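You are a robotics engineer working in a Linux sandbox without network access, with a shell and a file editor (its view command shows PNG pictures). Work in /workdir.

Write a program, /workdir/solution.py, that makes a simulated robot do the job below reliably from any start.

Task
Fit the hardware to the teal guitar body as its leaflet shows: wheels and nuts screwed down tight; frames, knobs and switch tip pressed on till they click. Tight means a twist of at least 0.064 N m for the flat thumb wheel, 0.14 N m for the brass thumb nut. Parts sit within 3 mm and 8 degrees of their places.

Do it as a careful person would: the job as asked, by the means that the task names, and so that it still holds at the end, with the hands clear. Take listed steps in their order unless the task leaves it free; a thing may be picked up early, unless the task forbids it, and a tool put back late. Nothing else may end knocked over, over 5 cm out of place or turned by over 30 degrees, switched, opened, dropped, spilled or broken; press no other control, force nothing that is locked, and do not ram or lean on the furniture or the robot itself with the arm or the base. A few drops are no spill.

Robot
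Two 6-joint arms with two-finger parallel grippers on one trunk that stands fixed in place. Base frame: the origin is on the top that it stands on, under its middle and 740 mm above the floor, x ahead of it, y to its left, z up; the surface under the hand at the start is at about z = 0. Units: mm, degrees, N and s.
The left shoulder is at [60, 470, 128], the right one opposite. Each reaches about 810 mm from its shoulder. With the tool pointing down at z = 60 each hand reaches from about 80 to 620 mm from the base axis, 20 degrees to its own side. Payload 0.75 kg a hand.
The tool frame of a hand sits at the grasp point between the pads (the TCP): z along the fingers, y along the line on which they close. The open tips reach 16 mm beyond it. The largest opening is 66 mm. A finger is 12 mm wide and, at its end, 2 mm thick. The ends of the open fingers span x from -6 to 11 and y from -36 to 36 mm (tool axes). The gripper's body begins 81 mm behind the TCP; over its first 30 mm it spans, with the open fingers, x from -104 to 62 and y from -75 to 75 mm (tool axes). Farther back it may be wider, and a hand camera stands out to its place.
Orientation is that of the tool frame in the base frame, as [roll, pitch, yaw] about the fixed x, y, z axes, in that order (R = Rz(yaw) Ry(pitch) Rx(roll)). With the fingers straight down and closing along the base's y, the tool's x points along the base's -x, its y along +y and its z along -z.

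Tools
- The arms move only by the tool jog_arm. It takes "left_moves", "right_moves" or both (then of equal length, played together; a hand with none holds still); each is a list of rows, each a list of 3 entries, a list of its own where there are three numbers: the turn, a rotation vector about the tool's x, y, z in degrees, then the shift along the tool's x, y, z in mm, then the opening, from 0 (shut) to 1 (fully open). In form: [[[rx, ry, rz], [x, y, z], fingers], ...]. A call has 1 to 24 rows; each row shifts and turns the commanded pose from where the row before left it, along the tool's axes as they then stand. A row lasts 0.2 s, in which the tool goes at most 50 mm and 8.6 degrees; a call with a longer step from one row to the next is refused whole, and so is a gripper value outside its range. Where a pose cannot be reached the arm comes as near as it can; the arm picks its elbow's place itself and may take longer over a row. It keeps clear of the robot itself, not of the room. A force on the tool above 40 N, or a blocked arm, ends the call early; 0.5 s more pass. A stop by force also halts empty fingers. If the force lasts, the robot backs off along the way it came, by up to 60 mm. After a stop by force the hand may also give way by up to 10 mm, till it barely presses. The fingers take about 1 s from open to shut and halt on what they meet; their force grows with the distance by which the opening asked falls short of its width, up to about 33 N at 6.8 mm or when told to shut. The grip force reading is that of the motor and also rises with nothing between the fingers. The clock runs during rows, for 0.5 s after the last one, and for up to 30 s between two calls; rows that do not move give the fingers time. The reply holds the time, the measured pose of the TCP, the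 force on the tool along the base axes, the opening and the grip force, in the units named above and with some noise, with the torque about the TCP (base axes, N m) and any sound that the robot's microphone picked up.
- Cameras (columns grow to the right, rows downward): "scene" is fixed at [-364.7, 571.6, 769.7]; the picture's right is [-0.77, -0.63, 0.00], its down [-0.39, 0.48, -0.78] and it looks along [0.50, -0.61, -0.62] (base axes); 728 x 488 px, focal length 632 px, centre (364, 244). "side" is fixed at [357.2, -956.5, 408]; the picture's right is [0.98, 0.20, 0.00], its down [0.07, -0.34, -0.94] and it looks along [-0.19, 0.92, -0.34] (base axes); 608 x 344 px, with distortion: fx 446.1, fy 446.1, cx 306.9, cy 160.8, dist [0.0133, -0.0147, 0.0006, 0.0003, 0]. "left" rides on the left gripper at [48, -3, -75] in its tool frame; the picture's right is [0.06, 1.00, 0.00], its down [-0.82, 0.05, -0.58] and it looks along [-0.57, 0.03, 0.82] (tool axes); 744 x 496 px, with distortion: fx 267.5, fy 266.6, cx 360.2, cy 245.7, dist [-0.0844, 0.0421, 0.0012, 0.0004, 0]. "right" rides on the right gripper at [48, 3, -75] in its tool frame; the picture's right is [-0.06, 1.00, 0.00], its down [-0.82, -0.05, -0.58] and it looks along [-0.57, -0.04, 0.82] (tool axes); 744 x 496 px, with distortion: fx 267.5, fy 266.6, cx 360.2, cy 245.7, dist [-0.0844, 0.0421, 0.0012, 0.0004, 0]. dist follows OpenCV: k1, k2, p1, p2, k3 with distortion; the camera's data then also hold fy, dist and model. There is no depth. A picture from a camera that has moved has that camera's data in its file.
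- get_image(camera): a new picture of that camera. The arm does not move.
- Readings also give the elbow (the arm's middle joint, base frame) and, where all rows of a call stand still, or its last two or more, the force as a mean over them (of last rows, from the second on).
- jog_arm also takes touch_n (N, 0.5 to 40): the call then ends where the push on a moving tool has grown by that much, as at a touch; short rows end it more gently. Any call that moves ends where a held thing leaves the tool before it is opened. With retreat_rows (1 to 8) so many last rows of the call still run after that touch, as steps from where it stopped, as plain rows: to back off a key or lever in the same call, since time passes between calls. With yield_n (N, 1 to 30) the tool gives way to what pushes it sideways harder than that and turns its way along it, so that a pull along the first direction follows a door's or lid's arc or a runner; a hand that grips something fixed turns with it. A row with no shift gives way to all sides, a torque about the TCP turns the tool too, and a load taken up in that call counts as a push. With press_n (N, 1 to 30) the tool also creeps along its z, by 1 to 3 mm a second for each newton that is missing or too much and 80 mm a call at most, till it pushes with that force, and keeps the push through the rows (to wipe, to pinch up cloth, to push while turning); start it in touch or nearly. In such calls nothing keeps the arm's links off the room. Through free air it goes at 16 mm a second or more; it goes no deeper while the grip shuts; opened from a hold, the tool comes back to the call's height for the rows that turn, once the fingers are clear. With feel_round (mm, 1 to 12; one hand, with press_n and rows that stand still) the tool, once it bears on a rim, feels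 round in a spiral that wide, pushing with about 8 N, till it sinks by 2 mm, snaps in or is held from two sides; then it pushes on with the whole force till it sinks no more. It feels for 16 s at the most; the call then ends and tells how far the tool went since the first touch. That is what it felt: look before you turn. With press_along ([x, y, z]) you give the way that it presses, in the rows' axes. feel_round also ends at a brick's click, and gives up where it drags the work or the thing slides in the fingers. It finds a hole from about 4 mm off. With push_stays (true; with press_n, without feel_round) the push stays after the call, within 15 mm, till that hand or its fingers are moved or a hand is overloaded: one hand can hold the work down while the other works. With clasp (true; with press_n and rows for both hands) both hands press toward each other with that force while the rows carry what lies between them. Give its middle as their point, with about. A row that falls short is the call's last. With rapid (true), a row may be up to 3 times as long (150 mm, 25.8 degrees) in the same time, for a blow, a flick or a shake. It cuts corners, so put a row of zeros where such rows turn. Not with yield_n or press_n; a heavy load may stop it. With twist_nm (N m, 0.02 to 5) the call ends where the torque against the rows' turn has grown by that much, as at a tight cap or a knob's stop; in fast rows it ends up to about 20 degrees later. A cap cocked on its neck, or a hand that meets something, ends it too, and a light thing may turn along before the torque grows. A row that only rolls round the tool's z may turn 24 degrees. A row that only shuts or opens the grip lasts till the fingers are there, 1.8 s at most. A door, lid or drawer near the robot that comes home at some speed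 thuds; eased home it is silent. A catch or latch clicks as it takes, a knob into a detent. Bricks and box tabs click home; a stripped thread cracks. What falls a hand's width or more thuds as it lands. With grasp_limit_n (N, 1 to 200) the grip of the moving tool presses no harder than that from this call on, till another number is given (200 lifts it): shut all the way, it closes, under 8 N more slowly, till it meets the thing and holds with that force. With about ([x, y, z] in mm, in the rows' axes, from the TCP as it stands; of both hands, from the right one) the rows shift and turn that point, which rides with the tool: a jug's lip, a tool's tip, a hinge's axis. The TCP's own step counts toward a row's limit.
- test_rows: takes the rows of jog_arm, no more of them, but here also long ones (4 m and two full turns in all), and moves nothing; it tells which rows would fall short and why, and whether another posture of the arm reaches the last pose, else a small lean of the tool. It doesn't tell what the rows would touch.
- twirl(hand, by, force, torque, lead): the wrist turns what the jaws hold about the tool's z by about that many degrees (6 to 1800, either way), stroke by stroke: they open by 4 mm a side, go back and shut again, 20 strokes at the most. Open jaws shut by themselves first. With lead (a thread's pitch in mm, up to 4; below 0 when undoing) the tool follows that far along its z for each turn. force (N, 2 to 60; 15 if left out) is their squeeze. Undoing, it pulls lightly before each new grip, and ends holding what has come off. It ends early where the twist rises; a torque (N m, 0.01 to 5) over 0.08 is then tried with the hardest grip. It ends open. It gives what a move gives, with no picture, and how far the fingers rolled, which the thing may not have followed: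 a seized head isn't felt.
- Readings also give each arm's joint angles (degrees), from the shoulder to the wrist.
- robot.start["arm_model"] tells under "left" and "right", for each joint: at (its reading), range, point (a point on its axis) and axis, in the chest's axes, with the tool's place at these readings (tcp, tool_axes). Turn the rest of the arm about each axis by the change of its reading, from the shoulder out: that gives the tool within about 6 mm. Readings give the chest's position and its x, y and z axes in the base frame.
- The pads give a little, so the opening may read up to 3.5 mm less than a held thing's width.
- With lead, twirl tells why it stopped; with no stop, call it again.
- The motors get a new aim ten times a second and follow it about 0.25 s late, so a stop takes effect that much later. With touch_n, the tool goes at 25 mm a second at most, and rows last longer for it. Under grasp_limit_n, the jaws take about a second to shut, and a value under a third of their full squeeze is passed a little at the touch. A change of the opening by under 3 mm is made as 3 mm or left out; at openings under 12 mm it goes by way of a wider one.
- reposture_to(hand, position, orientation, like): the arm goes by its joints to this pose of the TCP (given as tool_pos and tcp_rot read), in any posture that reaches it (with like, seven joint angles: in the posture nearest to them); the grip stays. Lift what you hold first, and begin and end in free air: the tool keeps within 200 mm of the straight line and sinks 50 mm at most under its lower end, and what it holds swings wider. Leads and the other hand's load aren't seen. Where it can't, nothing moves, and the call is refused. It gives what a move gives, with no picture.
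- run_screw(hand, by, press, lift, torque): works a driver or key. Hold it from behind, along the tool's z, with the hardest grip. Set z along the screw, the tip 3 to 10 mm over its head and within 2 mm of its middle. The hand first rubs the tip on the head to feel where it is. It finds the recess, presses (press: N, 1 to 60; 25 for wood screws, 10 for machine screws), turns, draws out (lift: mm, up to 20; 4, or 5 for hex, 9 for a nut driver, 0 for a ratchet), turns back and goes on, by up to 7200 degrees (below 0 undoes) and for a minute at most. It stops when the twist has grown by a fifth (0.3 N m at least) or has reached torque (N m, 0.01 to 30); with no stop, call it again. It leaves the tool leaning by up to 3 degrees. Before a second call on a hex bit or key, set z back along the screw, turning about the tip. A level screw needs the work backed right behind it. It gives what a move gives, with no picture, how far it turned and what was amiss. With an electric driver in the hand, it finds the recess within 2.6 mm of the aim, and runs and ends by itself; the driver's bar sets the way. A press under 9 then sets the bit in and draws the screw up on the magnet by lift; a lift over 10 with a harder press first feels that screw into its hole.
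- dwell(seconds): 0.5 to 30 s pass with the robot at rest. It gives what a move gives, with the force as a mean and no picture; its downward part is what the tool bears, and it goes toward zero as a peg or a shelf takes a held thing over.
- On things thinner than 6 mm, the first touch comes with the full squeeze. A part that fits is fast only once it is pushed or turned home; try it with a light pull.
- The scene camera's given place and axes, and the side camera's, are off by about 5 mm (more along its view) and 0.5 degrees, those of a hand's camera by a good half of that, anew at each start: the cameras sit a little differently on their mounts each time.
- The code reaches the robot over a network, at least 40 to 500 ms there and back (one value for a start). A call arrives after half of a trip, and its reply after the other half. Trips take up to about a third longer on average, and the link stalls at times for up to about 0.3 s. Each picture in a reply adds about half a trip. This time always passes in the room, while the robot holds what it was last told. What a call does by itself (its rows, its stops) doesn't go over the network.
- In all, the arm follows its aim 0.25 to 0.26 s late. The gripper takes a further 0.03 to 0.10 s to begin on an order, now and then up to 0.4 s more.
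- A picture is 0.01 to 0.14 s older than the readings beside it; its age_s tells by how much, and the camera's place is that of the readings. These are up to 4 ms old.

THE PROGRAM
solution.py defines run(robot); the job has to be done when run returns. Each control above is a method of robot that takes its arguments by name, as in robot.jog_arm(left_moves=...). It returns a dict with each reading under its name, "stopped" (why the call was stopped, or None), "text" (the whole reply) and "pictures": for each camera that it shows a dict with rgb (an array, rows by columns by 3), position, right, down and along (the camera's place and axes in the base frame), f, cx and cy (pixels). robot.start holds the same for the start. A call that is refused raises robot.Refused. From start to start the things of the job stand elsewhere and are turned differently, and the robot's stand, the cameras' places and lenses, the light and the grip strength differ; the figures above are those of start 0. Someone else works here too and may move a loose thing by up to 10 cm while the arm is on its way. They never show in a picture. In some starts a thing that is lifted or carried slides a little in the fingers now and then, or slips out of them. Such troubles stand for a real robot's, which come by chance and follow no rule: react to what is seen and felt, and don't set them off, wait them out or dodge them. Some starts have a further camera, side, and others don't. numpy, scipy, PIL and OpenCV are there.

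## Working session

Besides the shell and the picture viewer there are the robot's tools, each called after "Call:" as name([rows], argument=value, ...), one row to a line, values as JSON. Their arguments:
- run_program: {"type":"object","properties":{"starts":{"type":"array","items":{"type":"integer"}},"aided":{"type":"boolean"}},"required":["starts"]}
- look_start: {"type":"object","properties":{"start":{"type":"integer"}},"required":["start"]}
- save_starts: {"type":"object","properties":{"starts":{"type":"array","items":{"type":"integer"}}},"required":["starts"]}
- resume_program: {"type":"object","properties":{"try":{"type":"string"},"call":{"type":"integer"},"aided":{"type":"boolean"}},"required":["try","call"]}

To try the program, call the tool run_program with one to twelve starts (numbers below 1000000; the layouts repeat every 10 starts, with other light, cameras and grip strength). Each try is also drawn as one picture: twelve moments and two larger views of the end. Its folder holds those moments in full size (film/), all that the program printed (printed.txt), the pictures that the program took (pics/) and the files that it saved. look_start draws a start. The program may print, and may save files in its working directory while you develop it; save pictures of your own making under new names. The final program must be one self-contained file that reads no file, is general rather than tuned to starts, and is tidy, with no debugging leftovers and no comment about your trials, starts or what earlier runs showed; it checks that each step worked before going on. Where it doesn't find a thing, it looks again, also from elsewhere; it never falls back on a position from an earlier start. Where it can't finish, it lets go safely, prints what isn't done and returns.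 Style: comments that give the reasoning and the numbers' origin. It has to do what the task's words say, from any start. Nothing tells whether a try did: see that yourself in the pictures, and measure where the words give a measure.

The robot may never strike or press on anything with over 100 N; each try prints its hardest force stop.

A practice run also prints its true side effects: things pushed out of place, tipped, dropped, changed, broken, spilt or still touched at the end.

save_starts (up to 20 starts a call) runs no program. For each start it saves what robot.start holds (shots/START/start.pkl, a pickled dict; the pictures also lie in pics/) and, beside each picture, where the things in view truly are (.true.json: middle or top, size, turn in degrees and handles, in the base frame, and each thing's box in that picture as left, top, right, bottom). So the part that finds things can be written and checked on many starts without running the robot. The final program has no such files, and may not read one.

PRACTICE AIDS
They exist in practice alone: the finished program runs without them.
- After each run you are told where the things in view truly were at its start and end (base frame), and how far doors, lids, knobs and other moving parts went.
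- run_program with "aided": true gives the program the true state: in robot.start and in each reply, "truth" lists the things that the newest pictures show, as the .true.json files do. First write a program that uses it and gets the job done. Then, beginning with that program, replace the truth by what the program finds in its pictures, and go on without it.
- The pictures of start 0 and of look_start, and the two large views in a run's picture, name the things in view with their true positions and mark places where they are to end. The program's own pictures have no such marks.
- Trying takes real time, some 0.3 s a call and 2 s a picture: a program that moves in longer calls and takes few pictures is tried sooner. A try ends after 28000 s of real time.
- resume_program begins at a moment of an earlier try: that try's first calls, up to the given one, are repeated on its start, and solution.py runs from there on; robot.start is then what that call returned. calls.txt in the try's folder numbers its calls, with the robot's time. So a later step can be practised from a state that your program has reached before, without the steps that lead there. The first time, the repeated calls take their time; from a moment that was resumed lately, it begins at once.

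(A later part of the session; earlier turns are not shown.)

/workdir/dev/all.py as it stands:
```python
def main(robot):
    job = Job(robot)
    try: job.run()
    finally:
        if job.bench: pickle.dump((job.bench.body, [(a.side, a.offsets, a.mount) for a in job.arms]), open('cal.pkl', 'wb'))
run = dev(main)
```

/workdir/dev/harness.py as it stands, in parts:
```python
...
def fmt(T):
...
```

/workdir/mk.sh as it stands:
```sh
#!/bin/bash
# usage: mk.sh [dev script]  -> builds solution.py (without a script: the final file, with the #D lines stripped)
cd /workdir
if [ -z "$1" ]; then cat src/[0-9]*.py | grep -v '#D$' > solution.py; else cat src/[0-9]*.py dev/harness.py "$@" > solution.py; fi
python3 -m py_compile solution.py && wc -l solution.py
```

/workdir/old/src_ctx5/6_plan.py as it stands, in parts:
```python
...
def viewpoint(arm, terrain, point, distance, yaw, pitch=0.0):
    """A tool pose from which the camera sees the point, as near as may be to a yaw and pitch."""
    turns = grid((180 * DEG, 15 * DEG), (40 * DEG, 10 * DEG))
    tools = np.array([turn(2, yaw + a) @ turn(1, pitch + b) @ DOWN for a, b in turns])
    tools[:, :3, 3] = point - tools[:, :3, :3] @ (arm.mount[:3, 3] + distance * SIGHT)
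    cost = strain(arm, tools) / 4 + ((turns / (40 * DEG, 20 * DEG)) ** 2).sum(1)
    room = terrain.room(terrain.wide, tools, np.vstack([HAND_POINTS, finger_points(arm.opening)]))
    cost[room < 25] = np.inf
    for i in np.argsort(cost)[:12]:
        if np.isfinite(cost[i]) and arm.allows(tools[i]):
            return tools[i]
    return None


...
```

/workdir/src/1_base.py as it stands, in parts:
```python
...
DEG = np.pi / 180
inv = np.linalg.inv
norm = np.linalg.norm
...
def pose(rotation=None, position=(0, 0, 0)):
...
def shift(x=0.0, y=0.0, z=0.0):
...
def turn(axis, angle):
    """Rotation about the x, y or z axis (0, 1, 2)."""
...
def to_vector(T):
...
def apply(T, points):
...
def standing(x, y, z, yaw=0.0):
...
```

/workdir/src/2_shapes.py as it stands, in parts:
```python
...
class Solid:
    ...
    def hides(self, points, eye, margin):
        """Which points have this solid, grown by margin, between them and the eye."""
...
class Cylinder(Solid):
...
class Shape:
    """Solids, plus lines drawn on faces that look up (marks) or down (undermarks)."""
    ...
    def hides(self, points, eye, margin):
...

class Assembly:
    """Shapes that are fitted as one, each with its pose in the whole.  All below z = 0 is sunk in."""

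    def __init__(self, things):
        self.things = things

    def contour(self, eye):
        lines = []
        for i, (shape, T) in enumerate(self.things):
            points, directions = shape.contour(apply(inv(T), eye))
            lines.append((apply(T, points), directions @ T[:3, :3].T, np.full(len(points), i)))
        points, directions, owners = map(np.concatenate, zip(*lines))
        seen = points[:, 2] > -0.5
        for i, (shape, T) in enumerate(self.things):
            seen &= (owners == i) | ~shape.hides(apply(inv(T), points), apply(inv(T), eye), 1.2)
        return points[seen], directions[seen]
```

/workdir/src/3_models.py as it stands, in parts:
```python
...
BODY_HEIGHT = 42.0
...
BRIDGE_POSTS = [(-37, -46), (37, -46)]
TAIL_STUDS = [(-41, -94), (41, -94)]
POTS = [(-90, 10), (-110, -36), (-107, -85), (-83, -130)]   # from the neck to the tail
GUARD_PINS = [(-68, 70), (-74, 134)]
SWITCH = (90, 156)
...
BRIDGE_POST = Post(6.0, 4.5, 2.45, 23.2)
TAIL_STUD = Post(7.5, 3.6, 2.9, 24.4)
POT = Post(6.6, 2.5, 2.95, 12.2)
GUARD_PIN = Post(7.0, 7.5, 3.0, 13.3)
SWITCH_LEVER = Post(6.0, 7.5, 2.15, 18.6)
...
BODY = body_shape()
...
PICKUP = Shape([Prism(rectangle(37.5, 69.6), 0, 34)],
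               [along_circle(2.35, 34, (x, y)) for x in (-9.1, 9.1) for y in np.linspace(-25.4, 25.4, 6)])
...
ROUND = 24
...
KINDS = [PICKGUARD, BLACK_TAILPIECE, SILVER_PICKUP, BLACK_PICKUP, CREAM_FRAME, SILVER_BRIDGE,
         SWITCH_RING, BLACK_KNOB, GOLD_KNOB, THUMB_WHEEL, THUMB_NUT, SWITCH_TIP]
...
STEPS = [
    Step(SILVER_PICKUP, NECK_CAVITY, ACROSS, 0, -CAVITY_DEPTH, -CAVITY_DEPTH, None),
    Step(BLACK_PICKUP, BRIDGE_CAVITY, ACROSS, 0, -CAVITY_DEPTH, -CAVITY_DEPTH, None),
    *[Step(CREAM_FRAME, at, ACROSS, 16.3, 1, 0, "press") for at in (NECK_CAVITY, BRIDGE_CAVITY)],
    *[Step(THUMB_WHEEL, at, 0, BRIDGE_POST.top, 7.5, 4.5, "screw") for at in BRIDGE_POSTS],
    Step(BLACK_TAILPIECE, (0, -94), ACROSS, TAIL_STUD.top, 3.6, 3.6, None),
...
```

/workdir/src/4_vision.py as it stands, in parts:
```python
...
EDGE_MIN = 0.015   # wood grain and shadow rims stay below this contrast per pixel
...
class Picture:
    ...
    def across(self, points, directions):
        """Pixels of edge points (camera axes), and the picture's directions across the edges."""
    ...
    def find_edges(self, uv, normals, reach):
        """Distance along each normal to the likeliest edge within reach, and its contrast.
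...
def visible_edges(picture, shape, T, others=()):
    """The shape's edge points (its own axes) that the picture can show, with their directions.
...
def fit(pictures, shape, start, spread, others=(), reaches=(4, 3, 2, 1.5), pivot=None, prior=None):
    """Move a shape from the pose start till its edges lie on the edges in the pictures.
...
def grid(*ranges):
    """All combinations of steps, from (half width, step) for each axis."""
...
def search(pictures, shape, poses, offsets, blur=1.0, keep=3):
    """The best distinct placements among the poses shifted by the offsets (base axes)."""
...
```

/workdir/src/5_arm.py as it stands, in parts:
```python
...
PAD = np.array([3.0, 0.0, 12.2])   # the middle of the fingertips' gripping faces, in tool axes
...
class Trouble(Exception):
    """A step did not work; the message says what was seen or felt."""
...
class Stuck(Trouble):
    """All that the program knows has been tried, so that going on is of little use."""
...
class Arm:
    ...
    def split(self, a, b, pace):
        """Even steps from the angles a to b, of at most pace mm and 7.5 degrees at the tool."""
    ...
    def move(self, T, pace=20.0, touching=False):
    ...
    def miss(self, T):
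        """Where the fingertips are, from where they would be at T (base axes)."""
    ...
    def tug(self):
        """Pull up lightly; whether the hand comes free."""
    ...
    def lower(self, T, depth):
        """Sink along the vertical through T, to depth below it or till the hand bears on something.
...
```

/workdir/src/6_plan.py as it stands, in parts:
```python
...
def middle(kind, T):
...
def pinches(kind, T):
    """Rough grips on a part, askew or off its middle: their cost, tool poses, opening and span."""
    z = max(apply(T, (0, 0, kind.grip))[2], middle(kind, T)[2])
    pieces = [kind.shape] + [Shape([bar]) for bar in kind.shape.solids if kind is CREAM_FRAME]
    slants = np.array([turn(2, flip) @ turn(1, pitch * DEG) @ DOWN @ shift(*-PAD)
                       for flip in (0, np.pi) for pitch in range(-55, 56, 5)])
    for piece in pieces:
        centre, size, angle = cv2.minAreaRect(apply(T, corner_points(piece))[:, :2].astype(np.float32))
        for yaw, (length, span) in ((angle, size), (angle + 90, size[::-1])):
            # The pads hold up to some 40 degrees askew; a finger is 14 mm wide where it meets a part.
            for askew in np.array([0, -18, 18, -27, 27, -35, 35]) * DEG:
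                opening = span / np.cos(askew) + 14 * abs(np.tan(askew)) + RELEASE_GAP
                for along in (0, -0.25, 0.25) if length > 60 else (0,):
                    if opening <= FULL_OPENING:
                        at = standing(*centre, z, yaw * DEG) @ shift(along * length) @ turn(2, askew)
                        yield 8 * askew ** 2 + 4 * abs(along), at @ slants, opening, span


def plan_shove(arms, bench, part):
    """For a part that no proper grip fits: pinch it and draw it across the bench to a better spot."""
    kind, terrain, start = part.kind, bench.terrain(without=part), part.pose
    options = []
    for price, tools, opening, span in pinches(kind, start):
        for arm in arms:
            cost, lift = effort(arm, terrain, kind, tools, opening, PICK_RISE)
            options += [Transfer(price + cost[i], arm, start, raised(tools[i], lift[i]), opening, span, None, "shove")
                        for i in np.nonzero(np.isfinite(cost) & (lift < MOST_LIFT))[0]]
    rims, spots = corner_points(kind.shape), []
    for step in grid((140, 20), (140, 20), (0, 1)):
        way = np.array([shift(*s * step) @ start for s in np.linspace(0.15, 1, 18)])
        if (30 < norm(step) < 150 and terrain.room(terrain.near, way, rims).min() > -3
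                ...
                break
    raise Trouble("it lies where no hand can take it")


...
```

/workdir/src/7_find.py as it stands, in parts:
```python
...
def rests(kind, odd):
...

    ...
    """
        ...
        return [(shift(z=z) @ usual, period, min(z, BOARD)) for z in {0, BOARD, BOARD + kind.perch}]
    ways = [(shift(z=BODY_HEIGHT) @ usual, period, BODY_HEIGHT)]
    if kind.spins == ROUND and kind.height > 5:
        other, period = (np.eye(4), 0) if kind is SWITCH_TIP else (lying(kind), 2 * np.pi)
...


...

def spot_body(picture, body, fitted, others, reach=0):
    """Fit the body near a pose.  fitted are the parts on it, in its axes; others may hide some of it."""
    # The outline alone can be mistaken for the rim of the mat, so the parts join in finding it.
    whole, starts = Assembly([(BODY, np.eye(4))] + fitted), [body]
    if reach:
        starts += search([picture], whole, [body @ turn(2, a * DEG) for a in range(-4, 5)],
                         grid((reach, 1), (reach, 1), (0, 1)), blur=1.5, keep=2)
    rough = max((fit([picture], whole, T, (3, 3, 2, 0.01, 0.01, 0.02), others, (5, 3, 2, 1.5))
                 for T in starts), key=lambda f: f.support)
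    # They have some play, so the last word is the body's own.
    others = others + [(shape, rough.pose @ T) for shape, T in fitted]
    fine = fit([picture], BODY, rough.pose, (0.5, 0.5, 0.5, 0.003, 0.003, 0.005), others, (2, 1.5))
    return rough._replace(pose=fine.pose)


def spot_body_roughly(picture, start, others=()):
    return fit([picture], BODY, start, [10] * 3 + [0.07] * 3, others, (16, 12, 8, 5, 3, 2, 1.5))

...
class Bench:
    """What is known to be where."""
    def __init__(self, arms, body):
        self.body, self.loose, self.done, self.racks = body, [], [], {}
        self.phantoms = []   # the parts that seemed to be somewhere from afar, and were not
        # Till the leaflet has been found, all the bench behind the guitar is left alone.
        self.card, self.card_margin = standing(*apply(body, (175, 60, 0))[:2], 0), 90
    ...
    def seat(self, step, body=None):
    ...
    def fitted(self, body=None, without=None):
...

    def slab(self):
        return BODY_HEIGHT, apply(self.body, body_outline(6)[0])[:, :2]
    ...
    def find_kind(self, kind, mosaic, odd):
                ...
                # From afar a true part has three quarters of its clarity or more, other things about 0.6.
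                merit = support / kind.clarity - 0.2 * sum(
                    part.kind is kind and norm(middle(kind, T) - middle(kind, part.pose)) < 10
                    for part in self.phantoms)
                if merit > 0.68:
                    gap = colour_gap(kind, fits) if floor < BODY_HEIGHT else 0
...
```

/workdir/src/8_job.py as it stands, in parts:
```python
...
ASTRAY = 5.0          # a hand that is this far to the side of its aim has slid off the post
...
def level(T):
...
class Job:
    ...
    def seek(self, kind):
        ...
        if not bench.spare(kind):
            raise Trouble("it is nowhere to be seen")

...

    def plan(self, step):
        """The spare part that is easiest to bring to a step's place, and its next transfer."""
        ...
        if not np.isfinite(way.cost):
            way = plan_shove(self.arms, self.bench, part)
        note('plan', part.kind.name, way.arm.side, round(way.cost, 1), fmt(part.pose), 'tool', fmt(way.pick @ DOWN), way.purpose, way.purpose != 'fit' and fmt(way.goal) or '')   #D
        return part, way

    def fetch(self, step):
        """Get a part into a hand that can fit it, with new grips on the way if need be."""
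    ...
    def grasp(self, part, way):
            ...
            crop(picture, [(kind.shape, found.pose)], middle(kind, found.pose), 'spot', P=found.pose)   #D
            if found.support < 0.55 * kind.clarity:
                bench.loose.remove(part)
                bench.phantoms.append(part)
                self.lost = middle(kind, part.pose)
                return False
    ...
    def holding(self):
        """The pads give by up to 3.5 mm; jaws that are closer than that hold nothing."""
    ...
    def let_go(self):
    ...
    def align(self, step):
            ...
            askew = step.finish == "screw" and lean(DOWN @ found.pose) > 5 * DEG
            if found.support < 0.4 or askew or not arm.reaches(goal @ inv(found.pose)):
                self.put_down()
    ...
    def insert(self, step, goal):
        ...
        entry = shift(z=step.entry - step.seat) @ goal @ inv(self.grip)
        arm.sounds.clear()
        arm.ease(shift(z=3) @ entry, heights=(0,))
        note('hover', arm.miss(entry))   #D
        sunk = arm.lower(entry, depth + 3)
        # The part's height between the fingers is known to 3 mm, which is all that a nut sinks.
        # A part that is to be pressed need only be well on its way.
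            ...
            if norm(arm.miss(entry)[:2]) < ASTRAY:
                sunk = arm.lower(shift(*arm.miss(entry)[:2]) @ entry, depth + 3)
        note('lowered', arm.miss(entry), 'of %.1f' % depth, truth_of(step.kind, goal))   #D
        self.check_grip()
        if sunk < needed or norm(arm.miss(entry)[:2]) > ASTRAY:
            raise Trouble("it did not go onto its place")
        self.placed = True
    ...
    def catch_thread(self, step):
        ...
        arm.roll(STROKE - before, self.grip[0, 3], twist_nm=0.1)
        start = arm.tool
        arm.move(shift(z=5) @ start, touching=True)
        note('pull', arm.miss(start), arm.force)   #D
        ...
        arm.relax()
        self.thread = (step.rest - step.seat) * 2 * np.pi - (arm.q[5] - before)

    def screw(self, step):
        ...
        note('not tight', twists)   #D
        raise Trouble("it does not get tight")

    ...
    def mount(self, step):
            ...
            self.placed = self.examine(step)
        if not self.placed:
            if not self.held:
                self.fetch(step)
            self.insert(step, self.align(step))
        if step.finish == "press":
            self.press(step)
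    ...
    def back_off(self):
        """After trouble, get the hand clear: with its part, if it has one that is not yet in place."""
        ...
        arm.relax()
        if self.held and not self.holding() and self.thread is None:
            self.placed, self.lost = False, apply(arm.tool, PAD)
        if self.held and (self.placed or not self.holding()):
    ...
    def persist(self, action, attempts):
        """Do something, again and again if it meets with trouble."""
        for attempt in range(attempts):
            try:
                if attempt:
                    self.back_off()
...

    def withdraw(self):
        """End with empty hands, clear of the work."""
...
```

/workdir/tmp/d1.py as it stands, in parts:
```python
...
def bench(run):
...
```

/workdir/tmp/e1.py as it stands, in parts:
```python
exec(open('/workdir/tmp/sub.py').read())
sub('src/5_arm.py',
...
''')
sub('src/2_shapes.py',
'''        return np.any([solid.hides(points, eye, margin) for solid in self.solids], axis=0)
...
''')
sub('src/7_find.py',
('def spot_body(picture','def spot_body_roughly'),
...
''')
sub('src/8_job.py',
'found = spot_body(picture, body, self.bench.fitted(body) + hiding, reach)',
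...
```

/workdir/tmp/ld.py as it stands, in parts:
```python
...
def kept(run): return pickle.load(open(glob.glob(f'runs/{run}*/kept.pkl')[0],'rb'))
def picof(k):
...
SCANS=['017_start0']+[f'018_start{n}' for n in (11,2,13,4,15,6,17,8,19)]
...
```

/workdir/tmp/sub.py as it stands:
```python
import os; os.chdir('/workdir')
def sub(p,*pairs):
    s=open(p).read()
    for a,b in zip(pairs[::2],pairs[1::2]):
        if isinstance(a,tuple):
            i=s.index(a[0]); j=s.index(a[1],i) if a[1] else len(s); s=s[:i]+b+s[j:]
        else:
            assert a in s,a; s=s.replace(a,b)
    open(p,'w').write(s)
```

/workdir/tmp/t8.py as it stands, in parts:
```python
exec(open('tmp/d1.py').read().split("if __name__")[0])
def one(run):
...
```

View /workdir/tmp/a.png

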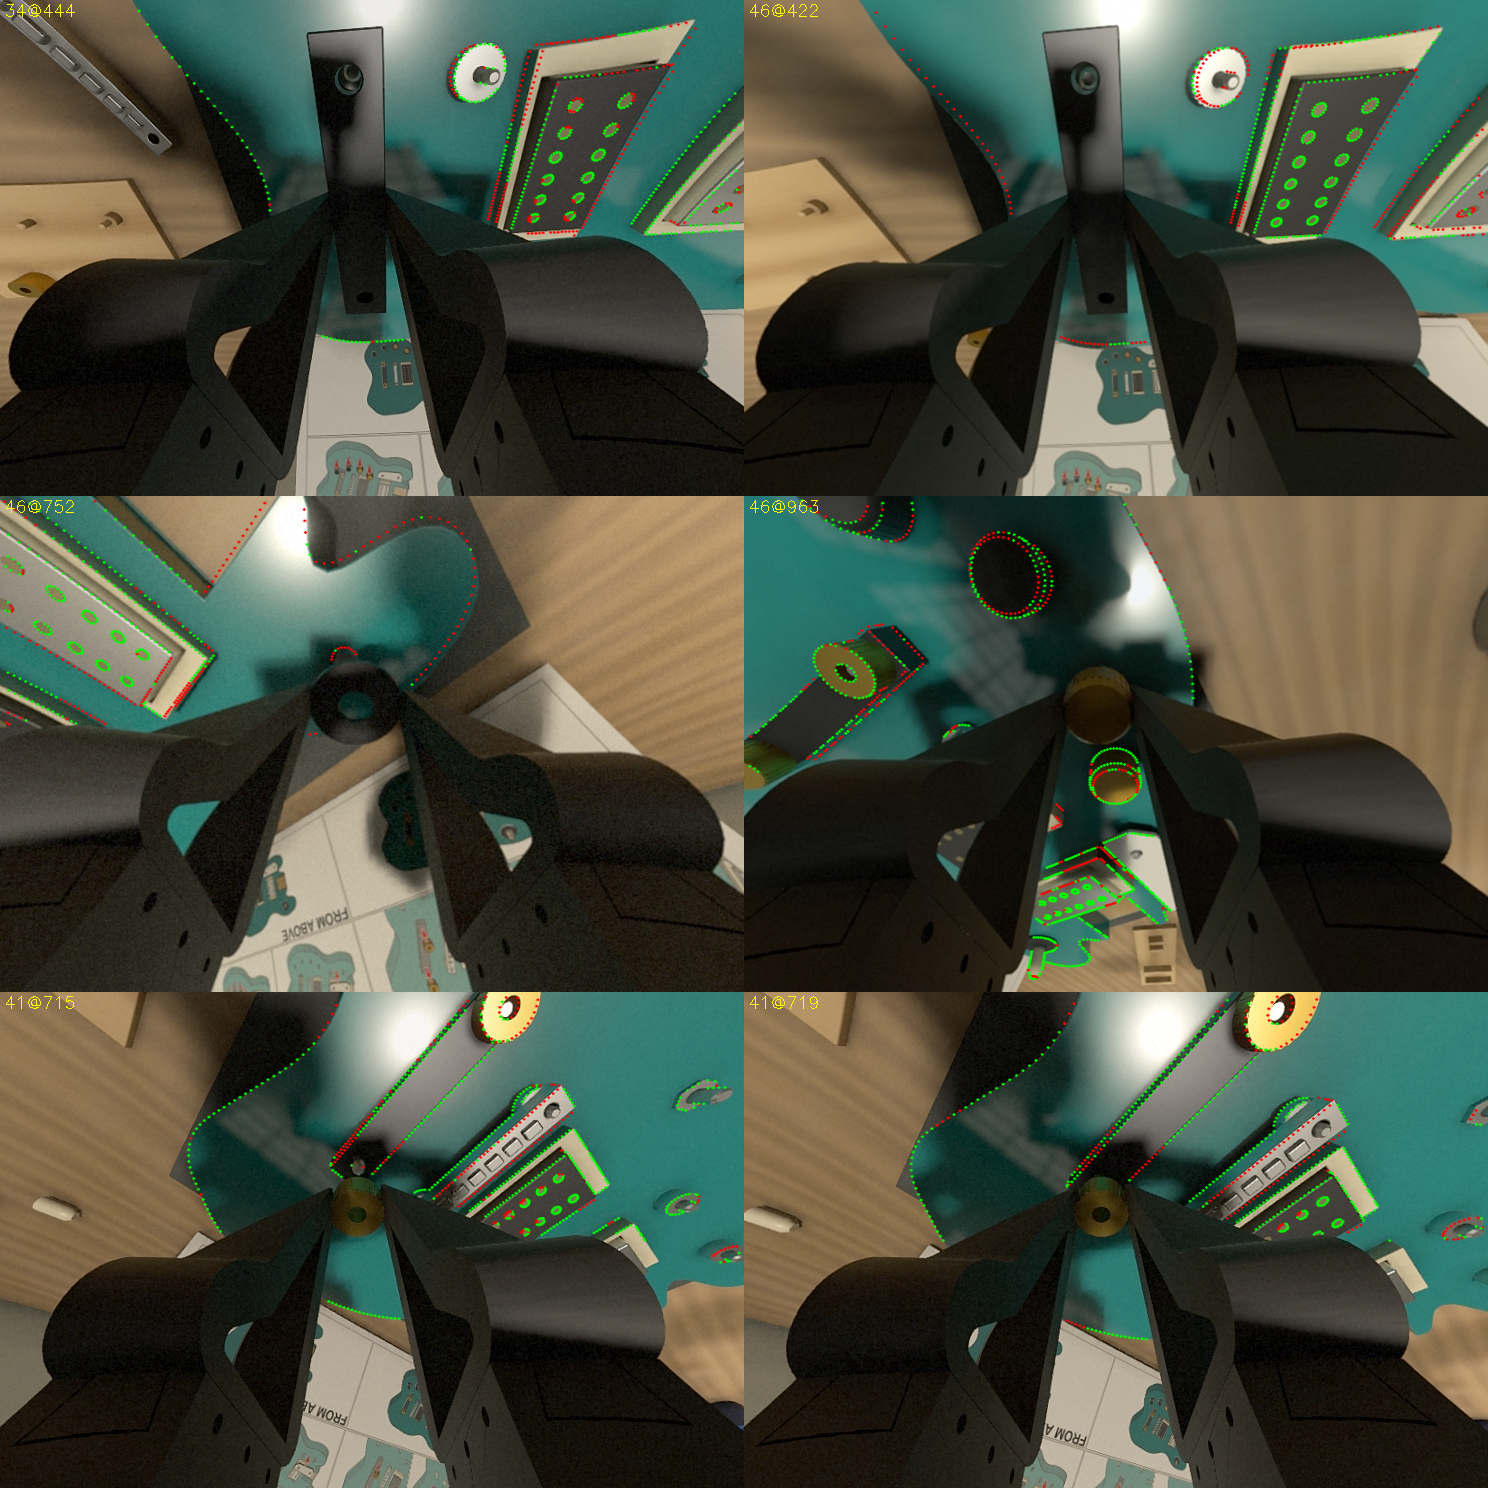

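```bash
cd /workdir && cat > tmp/t13.py <<'P'
exec(open('tmp/ld.py').read())
import re
def note(*a): pass
def one(run):
    cv2.setNumThreads(1); out=[]
    steps=[(int(m.group(1)),int(m.group(2))) for m in re.finditer(r'\[(\d+)\] ===== (\d+)',open(f'runs/{run}/notes.txt').read())]
    for k in kept(run):
        if k['tag'] not in('align','done'): continue
        i=[s for n,s in steps if n<=k['n']][-1]; st=STEPS[i]
        p=picof(k); b=Bench([],k['B']); b.done=STEPS[:i]; hid=[(st.kind.shape,k['P'])]
        f=fit([p],BODY,k['B'],(3,3,2,.01,.01,.02),b.fitted()+hid,(2,1.5))
        C=inv(f.information+1e-6*np.eye(6))
        for j,s in enumerate(b.done):
            S=standing(*s.at,s.seat); J=np.c_[np.eye(3),np.cross(np.eye(3),S[:3,3]).T]
            if f.support<.85 or np.sqrt(np.trace(J@C@J.T))>.45: continue
            T=b.seat(s,f.pose)
            sh=Assembly([(s.kind.shape,inv(f.pose)@T)])
            g=max((fit([p],sh,f.pose@shift(z=z),(1,1,2,.003,.003,.02),b.fitted(f.pose,s)+hid,(4,3,2,1.5),pivot=T,prior=f.pose) for z in(-2,0,2)),key=lambda g:g.support)
            if g.count>40: out.append((j,g.support,to_vector(inv(T)@g.pose@inv(f.pose)@T)))
    return out
if __name__=='__main__':
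    from multiprocessing import Pool
    R=sum(Pool(2).map(one,[os.path.basename(r) for r in sorted(glob.glob('runs/023_*'))]),[])
    for i in range(17):
        r=[x for x in R if x[0]==i]
        if r:
            v=np.array([x[2] for x in r])*[1,1,1,57,57,57]
            print(i,STEPS[i].kind.name,len(r),'sup %.2f'%np.median([x[1] for x in r]),np.median(v,0)[[0,1,2,5]],v.std(0)[[0,1,2,5]])
P
time python3 tmp/t13.py
```

```text
0 silver pickup 132 sup 0.85 [ 0.64 -0.1  -0.91  0.1 ] [0.7  0.59 0.6  0.3 ]
1 black pickup 145 sup 0.87 [ 0.47 -0.12 -0.66  0.59] [0.59 0.47 0.73 0.73]
2 pickup frame 104 sup 0.99 [ 0.24 -0.05  0.17  0.08] [0.31 0.14 0.26 0.67]
3 pickup frame 85 sup 0.94 [ 0.19  0.03 -0.15  1.12] [0.36 0.24 0.49 1.27]
4 thumb wheel 20 sup 0.76 [ 0.46 -0.37  1.62  0.  ] [0.32 0.17 0.61 0.  ]
6 tailpiece 62 sup 0.82 [ 0.    0.12 -0.35 -0.04] [0.4  0.44 0.56 0.43]
7 bridge 47 sup 0.81 [-0.03  0.   -0.93  0.01] [0.43 0.38 1.01 0.47]
8 thumb nut 24 sup 0.91 [ 0.05  0.05  0.03 -0.  ] [0.36 0.16 0.41 0.  ]
9 thumb nut 1 sup 0.97 [-0.24  0.08 -0.01 -0.  ] [0. 0. 0. 0.]
10 switch ring 16 sup 0.79 [-0.3   0.25  0.55 -0.  ] [0.43 0.19 0.11 0.  ]
11 pickguard 20 sup 0.96 [-0.01  0.12 -0.09 -0.25] [0.28 0.37 0.2  0.25]
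12 switch tip 4 sup 0.83 [ 0.09 -0.04 -0.26 -0.  ] [0.03 0.03 0.1  0.  ]
13 black knob 6 sup 0.72 [-0.04  0.21  0.52  0.  ] [0.11 0.37 0.6  0.  ]
14 black knob 2 sup 0.52 [-0.05  0.05  0.15  0.  ] [0.01 0.08 0.07 0.  ]
real	0m28.686s
user	0m45.920s
sys	0m2.694s
```

```bash
cd /workdir && ls runs/*/kept.pkl | tr '\n' ' ' | tail -c 600; cat > tmp/t14.py <<'P'
exec(open('tmp/ld.py').read())
import re
def note(*a): pass
class Asm:
    def __init__(self, things, most, skip=()): self.things,self.most,self.skip = things,most,skip
    def contour(self, eye):
        lines = []
        for i, (shape, T) in enumerate(self.things):
            points, directions = shape.contour(apply(inv(T), eye))
            if i:
                e=len(points)//self.most+1; points,directions=points[::e],directions[::e]
                if shape in self.skip: points,directions=points[:0],directions[:0]
            lines.append((apply(T, points), directions @ T[:3, :3].T, np.full(len(points), i)))
        points, directions, owners = map(np.concatenate, zip(*lines))
        seen = points[:, 2] > -0.5
        for i, (shape, T) in enumerate(self.things):
            seen &= (owners == i) | ~shape.hides(apply(inv(T), points), apply(inv(T), eye), 1.2)
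        return points[seen], directions[seen]
def sb(picture, whole, body, others, reach, spread=(3, 3, 2, 0.01, 0.01, 0.02),keep=2):
    starts=[body]
    if reach: starts += search([picture], whole, [body @ turn(2, a * DEG) for a in range(-4, 5)], grid((reach, 1), (reach, 1), (0, 1)), blur=1.5, keep=keep)
    return max((fit([picture], whole, T, spread, others, (5, 3, 2, 1.5)) for T in starts), key=lambda f: f.support)
ALL=[k.shape for k in KINDS]
VAR={'body':dict(most=1,skip=ALL),'30':dict(most=30),'30np':dict(most=30,skip=[PICKUP]),'60np':dict(most=60,skip=[PICKUP]),'20':dict(most=20),'allnp':dict(most=999,skip=[PICKUP])}
def one(run):
    cv2.setNumThreads(1); out=[]; rng=np.random.default_rng(0); txt=open(f'runs/{run}/notes.txt').read()
    steps=[(int(m.group(1)),int(m.group(2))) for m in re.finditer(r'\[(\d+)\] ===== (\d+)',txt)]
    low=[(int(m.group(1)),np.array(m.group(2).split(),float),float(m.group(3))) for m in re.finditer(r'\[(\d+)\] lowered \[(.*?)\] of ([\d.]+)',txt)]
    K=[k for k in kept(run) if k['tag']=='align']; Bf=pickle.load(open(f'runs/{run}/cal.pkl','rb'))[0]
    for k0,k in zip(K,K[1:]):
        if k['n']-k0['n']!=4: continue
        i=[s for n,s in steps if n<=k['n']][-1]; st=STEPS[i]
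        l=[x for x in low if k['n']<x[0]<k['n']+40]
        if i<4 or not l or -l[0][1][2]<l[0][2]-3: continue
        S=standing(*st.at,st.entry); true=(k['B']@S)[:2,3]+l[0][1][:2]
        b=Bench([],k['B']); b.done=STEPS[:i]; p0,p=picof(k0),picof(k); res={}
        B0=level(shift(*rng.uniform(-2.5,2.5,2))@k0['B'])
        for name,v in VAR.items():
            W=Asm([(BODY,np.eye(4))]+b.fitted(np.eye(4)),**v)
            f=sb(p0,W,B0,[(st.kind.shape,k0['P'])],12); g=sb(p,W,f.pose,[(st.kind.shape,k['P'])],0)
            res[name]=((g.pose@S)[:2,3]-true,g.support,(g.pose@S)[2,3]-42-st.entry)
        out.append((run,k['n'],i,res))
    return out
if __name__=='__main__':
    from multiprocessing import Pool
    R=sum(Pool(2).map(one,[r.split('/')[1] for r in sorted(glob.glob('runs/02[23]_*/kept.pkl'))]),[])
    print(len(R))
    for name in VAR:
        e=np.array([norm(r[3][name][0]) for r in R]); s=[r[3][name][1] for r in R]
        print(name,'err pct',np.percentile(e,[50,80,95,100]),'n>1.5',(e>1.5).sum(),'sup',np.percentile(s,[0,5,50]),'z sd %.2f'%np.std([r[3][name][2] for r in R]))
    for r in R:
        if max(norm(v[0]) for v in r[3].values())>1.5: print(r[0][4:],r[1],r[2],*['%.1f/%.2f'%(norm(v[0]),v[1]) for v in r[3].values()])
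P
time python3 tmp/t14.py
```

```text
t4/kept.pkl runs/018_start6/kept.pkl runs/018_start8/kept.pkl runs/019_start0/kept.pkl runs/019_start4/kept.pkl runs/020_start0/kept.pkl runs/020_start2/kept.pkl runs/020_start4/kept.pkl runs/021_start1/kept.pkl runs/021_start4/kept.pkl runs/021_start7/kept.pkl runs/022_start21/kept.pkl runs/022_start22/kept.pkl runs/022_start25/kept.pkl runs/022_start26/kept.pkl runs/022_start28/kept.pkl runs/023_start30/kept.pkl runs/023_start32/kept.pkl runs/023_start33/kept.pkl runs/023_start34/kept.pkl runs/023_start37/kept.pkl runs/023_start39/kept.pkl runs/023_start41/kept.pkl runs/023_start46/kept.pkl 148
body err pct [ 0.77  1.23  2.17 15.69] n>1.5 18 sup [0.78 0.82 0.94] z sd 0.51
30 err pct [ 0.74  1.22  2.06 15.81] n>1.5 18 sup [0.71 0.73 0.85] z sd 0.45
30np err pct [ 0.76  1.21  2.1  15.8 ] n>1.5 17 sup [0.7  0.73 0.86] z sd 0.46
60np err pct [ 0.74  1.23  2.15 15.84] n>1.5 19 sup [0.65 0.69 0.84] z sd 0.48
20 err pct [ 0.74  1.2   2.11 15.8 ] n>1.5 16 sup [0.72 0.76 0.87] z sd 0.46
allnp err pct [ 0.78  1.21  2.3  15.96] n>1.5 18 sup [0.55 0.62 0.77] z sd 0.49
start22 457 7 1.8/0.97 1.7/0.88 1.7/0.94 1.7/0.93 1.7/0.90 1.5/0.89
start22 696 10 1.5/0.86 1.5/0.81 1.5/0.87 1.5/0.86 1.6/0.81 1.4/0.77
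start22 799 12 11.3/0.96 11.3/0.89 11.3/0.89 11.3/0.86 11.3/0.90 11.4/0.83
start22 954 12 14.9/0.90 14.9/0.86 14.9/0.86 14.9/0.85 14.9/0.88 14.8/0.85
start22 1054 12 15.7/0.97 15.8/0.90 15.8/0.93 15.8/0.88 15.8/0.92 16.0/0.82
start22 1140 12 2.6/0.91 2.6/0.84 2.7/0.86 2.6/0.86 2.7/0.87 2.6/0.89
start22 1269 16 2.0/0.93 1.7/0.75 1.7/0.76 1.7/0.70 1.6/0.78 1.6/0.68
start25 832 11 1.9/0.90 1.9/0.85 1.9/0.87 1.8/0.84 1.9/0.87 1.5/0.78
start25 884 12 2.3/0.97 2.2/0.93 2.3/0.91 2.3/0.90 2.2/0.93 2.5/0.85
start26 685 9 1.5/0.92 1.4/0.72 1.4/0.76 1.4/0.73 1.4/0.77 1.5/0.66
start26 913 12 1.5/0.93 0.8/0.81 0.8/0.81 0.9/0.79 1.1/0.84 0.9/0.79
start28 777 10 1.9/0.78 1.7/0.85 1.9/0.78 1.7/0.86 1.7/0.84 1.7/0.87
start30 900 12 0.8/0.96 0.9/0.86 0.9/0.86 1.6/0.81 0.8/0.88 1.6/0.82
start32 487 7 2.6/0.99 2.6/0.92 2.6/0.95 2.6/0.92 2.6/0.94 2.6/0.90
start33 489 7 2.2/0.89 2.0/0.80 1.9/0.83 2.0/0.79 2.0/0.80 2.0/0.68
start33 769 11 1.5/0.90 1.5/0.84 1.5/0.85 1.5/0.83 1.5/0.86 1.6/0.76
start34 722 10 1.6/0.88 1.6/0.87 1.6/0.86 1.6/0.84 1.6/0.87 1.4/0.93
start34 780 12 1.5/0.95 1.5/0.88 1.5/0.88 1.5/0.86 1.5/0.91 1.2/0.82
start37 784 10 1.5/0.82 0.9/0.81 1.6/0.81 1.6/0.80 0.9/0.83 0.9/0.88
start39 706 10 2.2/0.81 2.1/0.81 2.1/0.84 2.1/0.84 2.2/0.82 2.0/0.83
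start41 719 9 3.1/0.87 3.5/0.73 3.5/0.73 3.6/0.65 3.5/0.77 3.7/0.60
start46 479 7 1.2/0.88 1.3/0.74 1.3/0.76 1.4/0.80 1.2/0.76 1.6/0.71
start46 756 10 2.1/0.82 1.5/0.80 2.1/0.78 2.2/0.75 1.4/0.82 3.4/0.70
start46 785 11 1.5/0.87 1.5/0.82 1.5/0.83 1.5/0.78 1.5/0.83 1.5/0.65
real	3m59.789s
user	7m18.019s
sys	0m2.262s
```

```bash
cd /workdir && cat > tmp/e2.py <<'P'
exec(open('/workdir/tmp/sub.py').read())
sub('src/2_shapes.py',
('class Assembly:',None),
'''class Assembly:
    """A shape with parts on it, which are given with their poses in its axes; below z = 0 they are sunk in.

    The parts have some play, so each joins in with a few edge points only.
    """

    def __init__(self, shape, parts):
        self.things = [(shape, np.eye(4))] + parts

    def contour(self, eye):
        lines = []
        for i, (shape, T) in enumerate(self.things):
            points, directions = shape.contour(apply(inv(T), eye))
            some = slice(None, None, len(points) // 24 + 1 if i else 1)
            lines.append((apply(T, points[some]), directions[some] @ T[:3, :3].T, 0 * points[some, 0] + i))
        points, directions, owners = map(np.concatenate, zip(*lines))
        seen = points[:, 2] > -0.5
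        for i, (shape, T) in enumerate(self.things):
            seen &= (owners == i) | ~shape.hides(apply(inv(T), points), apply(inv(T), eye), 1.2)
        return points[seen], directions[seen]
''')
sub('src/7_find.py',
('def spot_body(picture','def spot_body_roughly'),
'''def spot_body(picture, body, fitted, others, reach=0):
    """Fit the body near a pose.  fitted are the parts on it, in its axes; others may hide some of it."""
    # From close by little of the outline shows, and that alone would let the fit slide along it.
    whole, starts = Assembly(BODY, fitted), [body]
    if reach:
        starts += search([picture], whole, [body @ turn(2, a * DEG) for a in range(-4, 5)],
                         grid((reach, 1), (reach, 1), (0, 1)), blur=1.5, keep=2)
    return max((fit([picture], whole, T, (3, 3, 2, 0.01, 0.01, 0.02), others, (5, 3, 2, 1.5))
                for T in starts), key=lambda f: f.support)


''')
P
python3 tmp/e2.py; cat > tmp/t15.py <<'P'
exec(open('tmp/ld.py').read())
import re,collections
def note(*a): pass
def one(run):
    cv2.setNumThreads(1); out=[]
    steps=[(int(m.group(1)),int(m.group(2))) for m in re.finditer(r'\[(\d+)\] ===== (\d+)',open(f'runs/{run}/notes.txt').read())]
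    for k in kept(run):
        if k['tag'] not in('align',): continue
        i=[s for n,s in steps if n<=k['n']][-1]; st=STEPS[i]
        p=picof(k); b=Bench([],k['B']); b.done=STEPS[:i]; hid=[(st.kind.shape,k['P'])]
        f=spot_body(p,k['B'],b.fitted(np.eye(4)),hid)
        for name,post,places in (('b',BRIDGE_POST, BRIDGE_POSTS), ('t',TAIL_STUD, TAIL_STUDS), ('p',POT, POTS),('g',GUARD_PIN, GUARD_PINS), ('s',SWITCH_LEVER, [SWITCH])):
            for at in places:
                if norm(np.subtract(at,st.at))>55: continue
                for dr,dz in ((0,-.6),(-.6,0),(0,0),(-.3,-.3)):
                    sh=Shape([Cylinder(post.radius+dr,post.shoulder,post.top+dz,at,edges='top')])
                    pts,d=visible_edges(p,sh,f.pose,hid+b.fitted(f.pose))
                    if len(pts)<10: continue
                    C=inv(p.camera)@f.pose; uv,nn=p.across(apply(C,pts),d@C[:3,:3].T); miss,c=p.find_edges(uv,nn,1.5)
                    out.append((name,dr,dz,np.mean((c>EDGE_MIN)&(abs(miss)<1))))
    return out
if __name__=='__main__':
    from multiprocessing import Pool
    R=sum(Pool(2).map(one,[os.path.basename(r) for r in sorted(glob.glob('runs/023_*'))]),[])
    D=collections.defaultdict(list)
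    for r in R: D[r[:3]].append(r[3])
    for k,v in sorted(D.items()): print(k,len(v),np.percentile(v,[10,50,90]))
P
time python3 tmp/t15.py
```

```text
('b', -0.6, 0) 8 [0.07 0.22 0.49]
('b', -0.3, -0.3) 8 [0.25 0.54 0.64]
('b', 0, -0.6) 8 [0.47 0.64 0.85]
('b', 0, 0) 7 [0.51 0.58 0.86]
('p', -0.6, 0) 27 [0.04 0.36 0.88]
('p', -0.3, -0.3) 26 [0.14 0.29 0.46]
('p', 0, -0.6) 26 [0.38 0.57 0.89]
('p', 0, 0) 26 [0.14 0.57 0.89]
('s', -0.6, 0) 11 [0.6  0.75 0.91]
('s', -0.3, -0.3) 11 [0.5  0.55 0.71]
('s', 0, -0.6) 11 [0.64 0.82 0.92]
('s', 0, 0) 11 [0.   0.17 0.5 ]
('t', -0.6, 0) 35 [0.1  0.5  0.71]
('t', -0.3, -0.3) 35 [0.14 0.29 0.43]
('t', 0, -0.6) 35 [0.27 0.62 0.86]
('t', 0, 0) 34 [0.29 0.5  0.79]
real	0m14.683s
user	0m23.086s
sys	0m2.011s
```

```bash
cd /workdir && cat > tmp/e3.py <<'P'
exec(open('/workdir/tmp/sub.py').read())
sub('src/7_find.py',
'''        self.phantoms = []   # the parts that seemed to be somewhere from afar, and were not
''','''        self.doubted = []   # the parts that seemed to be somewhere from afar, but not from close by
''',
'''    def slab(self):''','''    def doubts(self, kind, T):
        return sum(part.kind is kind and norm(middle(kind, T) - middle(kind, part.pose)) < 10
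                   for part in self.doubted)

    def slab(self):''',
'''                merit = support / kind.clarity - 0.2 * sum(
                    part.kind is kind and norm(middle(kind, T) - middle(kind, part.pose)) < 10
                    for part in self.phantoms)
''','''                merit = support / kind.clarity - 0.2 * max(self.doubts(kind, T) - 1, 0)
''',
'''    ways = [(shift(z=BODY_HEIGHT) @ usual, period, BODY_HEIGHT)]
''','''    # A small part may also come to lie on the frames and the pickguard, or on the pickups and the tailpiece.
    tops = BODY_HEIGHT + np.array((0, 10, 16) if kind.spins == ROUND else (0,))
    ways = [(shift(z=z) @ usual, period, z) for z in tops]
''')
sub('src/8_job.py',
'''            raise Trouble("it is nowhere to be seen")''','''            raise Stuck("it is nowhere to be seen")''',
'''            if found.support < 0.55 * kind.clarity:
                bench.loose.remove(part)
                bench.phantoms.append(part)
''','''            # A long part that has been moved lengthwise still half matches, and so does one in deep
            # shadow; the latter is found at the same spot again.
            if found.support < (0.55 if bench.doubts(kind, part.pose) else 0.75) * kind.clarity:
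                bench.loose.remove(part)
                bench.doubted.append(part)
''',
'''            if found.support < 0.4 or askew or''','''            if found.support < 0.6 * step.kind.clarity or askew or''',
'''        sunk = arm.lower(entry, depth + 3)
''','''        sunk = arm.lower(entry, deepest)
''',
'''                sunk = arm.lower(shift(*arm.miss(entry)[:2]) @ entry, depth + 3)
''','''                sunk = arm.lower(shift(*arm.miss(entry)[:2]) @ entry, deepest)
''',
'''        arm.sounds.clear()
''','''        deepest = depth + (3 if step.finish == "press" else 5)
        arm.sounds.clear()
''',
'''        if sunk < needed or norm(arm.miss(entry)[:2]) > ASTRAY:
''','''        beside = norm(arm.miss(entry)[:2]) > ASTRAY or (sunk > deepest and step.finish != "press")
        if sunk < needed or beside:
''',
('''        start = arm.tool
        arm.move(shift(z=5) @ start, touching=True)''','''        self.thread = (step.rest'''),
'''        if arm.tug():
            self.placed = False
            raise Trouble("it has not caught its thread")
''',
'''        if not self.placed:
            if not self.held:
                self.fetch(step)
''','''        if not self.placed:
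            self.thread = None
            if not self.held:
                self.fetch(step)
''',
'''        if self.held and not self.holding() and self.thread is None:
''','''        if self.held and not self.holding():
''',
'''        raise Trouble("it does not get tight")''','''        self.placed, self.lost = False, apply(self.arm.tool, PAD)
        self.let_go()
        raise Trouble("it does not get tight")''',
('''        for attempt in range(attempts):
            try:
                if attempt:''','''    def withdraw'''),
'''        used = 0
        while True:
            try:
                if used:
                    self.back_off()
                return action()
            except Trouble as trouble:
                note('TROUBLE', trouble)   #D
                used += trouble.weight
                if used >= attempts:
                    raise

''')
sub('src/6_plan.py',
'raise Trouble("it lies where no hand can take it")','raise Stuck("it lies where no hand can take it")',
'''                for along in (0, -0.25, 0.25) if length > 60 else (0,):
''','''                for along in (0, -0.25, 0.25):
''')
P
python3 tmp/e3.py; grep -n "phantom" src/*; grep -n "" runs/023_start33/notes.txt | grep -A12 "===== 12" | head -30 | cut -c1-200; grep "cand switch tip\|rack" runs/023_start33/notes.txt | head -20
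```

```text
379:[780] ===== 12 switch tip  
380:[780] TROUBLE it lies where no hand can take it
381:[782] ===== 12 switch tip  
382:[782] TROUBLE it lies where no hand can take it
383:[784] ===== 12 switch tip  
384:[784] TROUBLE it lies where no hand can take it
385:[786] ===== 12 switch tip  
386:[786] TROUBLE it lies where no hand can take it
387:[788] ===== 12 switch tip  
388:[788] TROUBLE it lies where no hand can take it
389:[790] ===== 12 switch tip  
390:[790] TROUBLE it lies where no hand can take it
391:[792] ===== 12 switch tip  
392:[792] TROUBLE it lies where no hand can take it
393:[793] ===== 12 switch tip  
394:[793] TROUBLE it lies where no hand can take it
395:[794] ===== 12 switch tip  
396:[794] TROUBLE it lies where no hand can take it
397:[795] ===== 12 switch tip  
398:[795] TROUBLE it lies where no hand can take it
399:[796] ===== 12 switch tip  
400:[796] TROUBLE it lies where no hand can take it
401:[797] ===== 12 switch tip  
402:[797] TROUBLE it lies where no hand can take it
403:[798] ===== 12 switch tip  
404:[798] TROUBLE it lies where no hand can take it
405:[799] ===== 12 switch tip  
406:[799] TROUBLE it lies where no hand can take it
407:[800] real 781 cpu 59
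[131]    rack (381.5 -370.2 -1.0|1.3 0.1 89.6) 0.92 4
[131]    rack (439.3 292.5 1.4|-0.4 0.1 86.6) 0.86 4
[131]    cand switch tip (321.3 -393.4 6.2|90.0 0.0 -164.7) 0.82 0.05 0.4 4
[443]    rack (377.0 -370.6 -0.7|-0.7 -0.3 90.4) 0.97 1
[443]    rack (199.9 -312.8 -0.0|-0.0 0.0 172.8) 0.25 2
[443]    rack (318.1 -251.3 -0.0|-0.0 0.1 23.2) 0.17 3
```

```bash
cd /workdir && cat > tmp/e4.py <<'P'
exec(open('/workdir/tmp/sub.py').read())
sub('src/8_job.py',
'''        self.placed, self.lost = False, apply(self.arm.tool, PAD)
        self.let_go()
        raise Trouble("it does not get tight")''','''        self.placed = not self.arm.tug()
        raise Trouble("it does not get tight")''',
'''            way = plan_shove(self.arms, self.bench, part)
''','''            way = plan_shove(self.arms, self.bench, part)
        if way is None:
            self.forget(part)
            raise Stuck("it lies where no hand can take it")
''',
'''    def plan(self, step):''','''    def forget(self, part):
        """Have a part looked for anew, where it last was."""
        self.bench.loose.remove(part)
        self.lost = middle(part.kind, part.pose)

    def plan(self, step):''',
'''                bench.loose.remove(part)
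                bench.doubted.append(part)
                self.lost = middle(kind, part.pose)
''','''                bench.doubted.append(part)
                self.forget(part)
''',
'''        bench.loose.remove(part)
        self.lost = middle(kind, part.pose)
        arm.ease''','''        self.forget(part)
        arm.ease''')
sub('src/6_plan.py','''    raise Stuck("it lies where no hand can take it")
''','''    return None
''')
P
python3 tmp/e4.py; cat > tmp/t16.py <<'P'
exec(open('tmp/d1.py').read().split("if __name__")[0])
def one(a):
    run,seed=a; rng=np.random.default_rng(seed); cv2.setNumThreads(1); b,arms=bench(run); s=run[4:]+f'/{seed}:'; t=time.time()
    jit=lambda T,d,y:shift(*T[:2,3]+rng.uniform(-d,d,2))@turn(2,rng.uniform(-y,y)*DEG)@shift(*-T[:2,3])@T
    for p in b.loose: p.pose=jit(p.pose,2.5,3)
    b.racks={k:jit(T,4,1.5) for k,T in b.racks.items()}
    for step in STEPS:
        for k in range(5):
            way,part=min(((plan(arms,b,p,step),p) for p in b.loose if p.kind is step.kind),key=lambda o:o[0].cost)
            if not np.isfinite(way.cost):
                way=plan_shove(arms,b,part)
                if way is None: s+=f' STUCK {step.kind.name} '+fmt(part.pose); break
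                s+=f' shove {step.kind.name} {way.cost:.0f}'
            if way.purpose=='fit': break
            if way.purpose=='regrip': s+=f' >{STEPS.index(step)}'
            part.pose=way.goal
        else: s+=' LOOP'
        b.loose.remove(part); b.done.append(step)
    return s
if __name__=='__main__':
    from multiprocessing import Pool
    print('\n'.join(Pool(2).map(one,[(r,i) for r in SCANS for i in range(int(sys.argv[1]))],1)))
P
time python3 tmp/t16.py 6
```

```text
start0/0: >12
start0/1: >12
start0/2: >12
start0/3: >12
start0/4: >12
start0/5: >12
start11/0: shove bridge 4 >7 >8 >9 >12
start11/1: shove bridge 3 >8 >9 >12
start11/2: shove bridge 4 >7 >8 >9 >12
start11/3: shove bridge 4 >7 >8 >9 >12
start11/4: shove bridge 4 >7 >8 >9 >12
start11/5: shove bridge 3 >8 >9 >12
start2/0: >9
start2/1:
start2/2: >9
start2/3: shove thumb nut 2
start2/4: >9
start2/5:
start13/0: shove switch tip 1
start13/1: shove switch tip 0
start13/2: shove switch tip 0
start13/3: shove switch tip 2
start13/4: shove switch tip 2
start13/5: shove switch tip 0
start4/0:
start4/1:
start4/2:
start4/3:
start4/4:
start4/5:
start15/0: shove bridge 2 >9 >12
start15/1: shove bridge 2 >9 >12
start15/2: shove bridge 2 >9 >12
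start15/3: shove bridge 2 >9 >12
start15/4: shove bridge 2 >9 >12
start15/5: shove bridge 2 >9 >12
start6/0: shove bridge 6 >9 >12
start6/1: shove bridge 6 >9 >12
start6/2: shove bridge 6 >9 >12
start6/3: shove bridge 5 >9 >12
start6/4: shove bridge 6 >9 >12
start6/5: shove bridge 6 >9 >12
start17/0: shove black pickup 9 >9 >12
start17/1: shove black pickup 9 >9 >12
start17/2: shove black pickup 9 >9 >12
start17/3: shove black pickup 9 >9 >12
start17/4: shove black pickup 9 >9 >12
start17/5: shove black pickup 9 >9 >12
start8/0: shove black pickup 2 >12
start8/1: shove black pickup 2 >12
start8/2: shove black pickup 2 >12
start8/3: shove black pickup 2 >12
start8/4: shove black pickup 2 >12
start8/5: shove black pickup 1 >12
start19/0: shove silver pickup 3 shove switch tip 4
start19/1: shove silver pickup 3 shove switch tip 4
start19/2: shove silver pickup 4 shove switch tip 5
start19/3: shove silver pickup 3 shove switch tip 5
start19/4: shove silver pickup 3 shove switch tip 5
start19/5: shove silver pickup 4 shove switch tip 4
real	6m55.779s
user	13m25.561s
sys	0m13.612s
```

```bash
cd /workdir && ./mk.sh dev/all.py
```

```text
2341 solution.py
```

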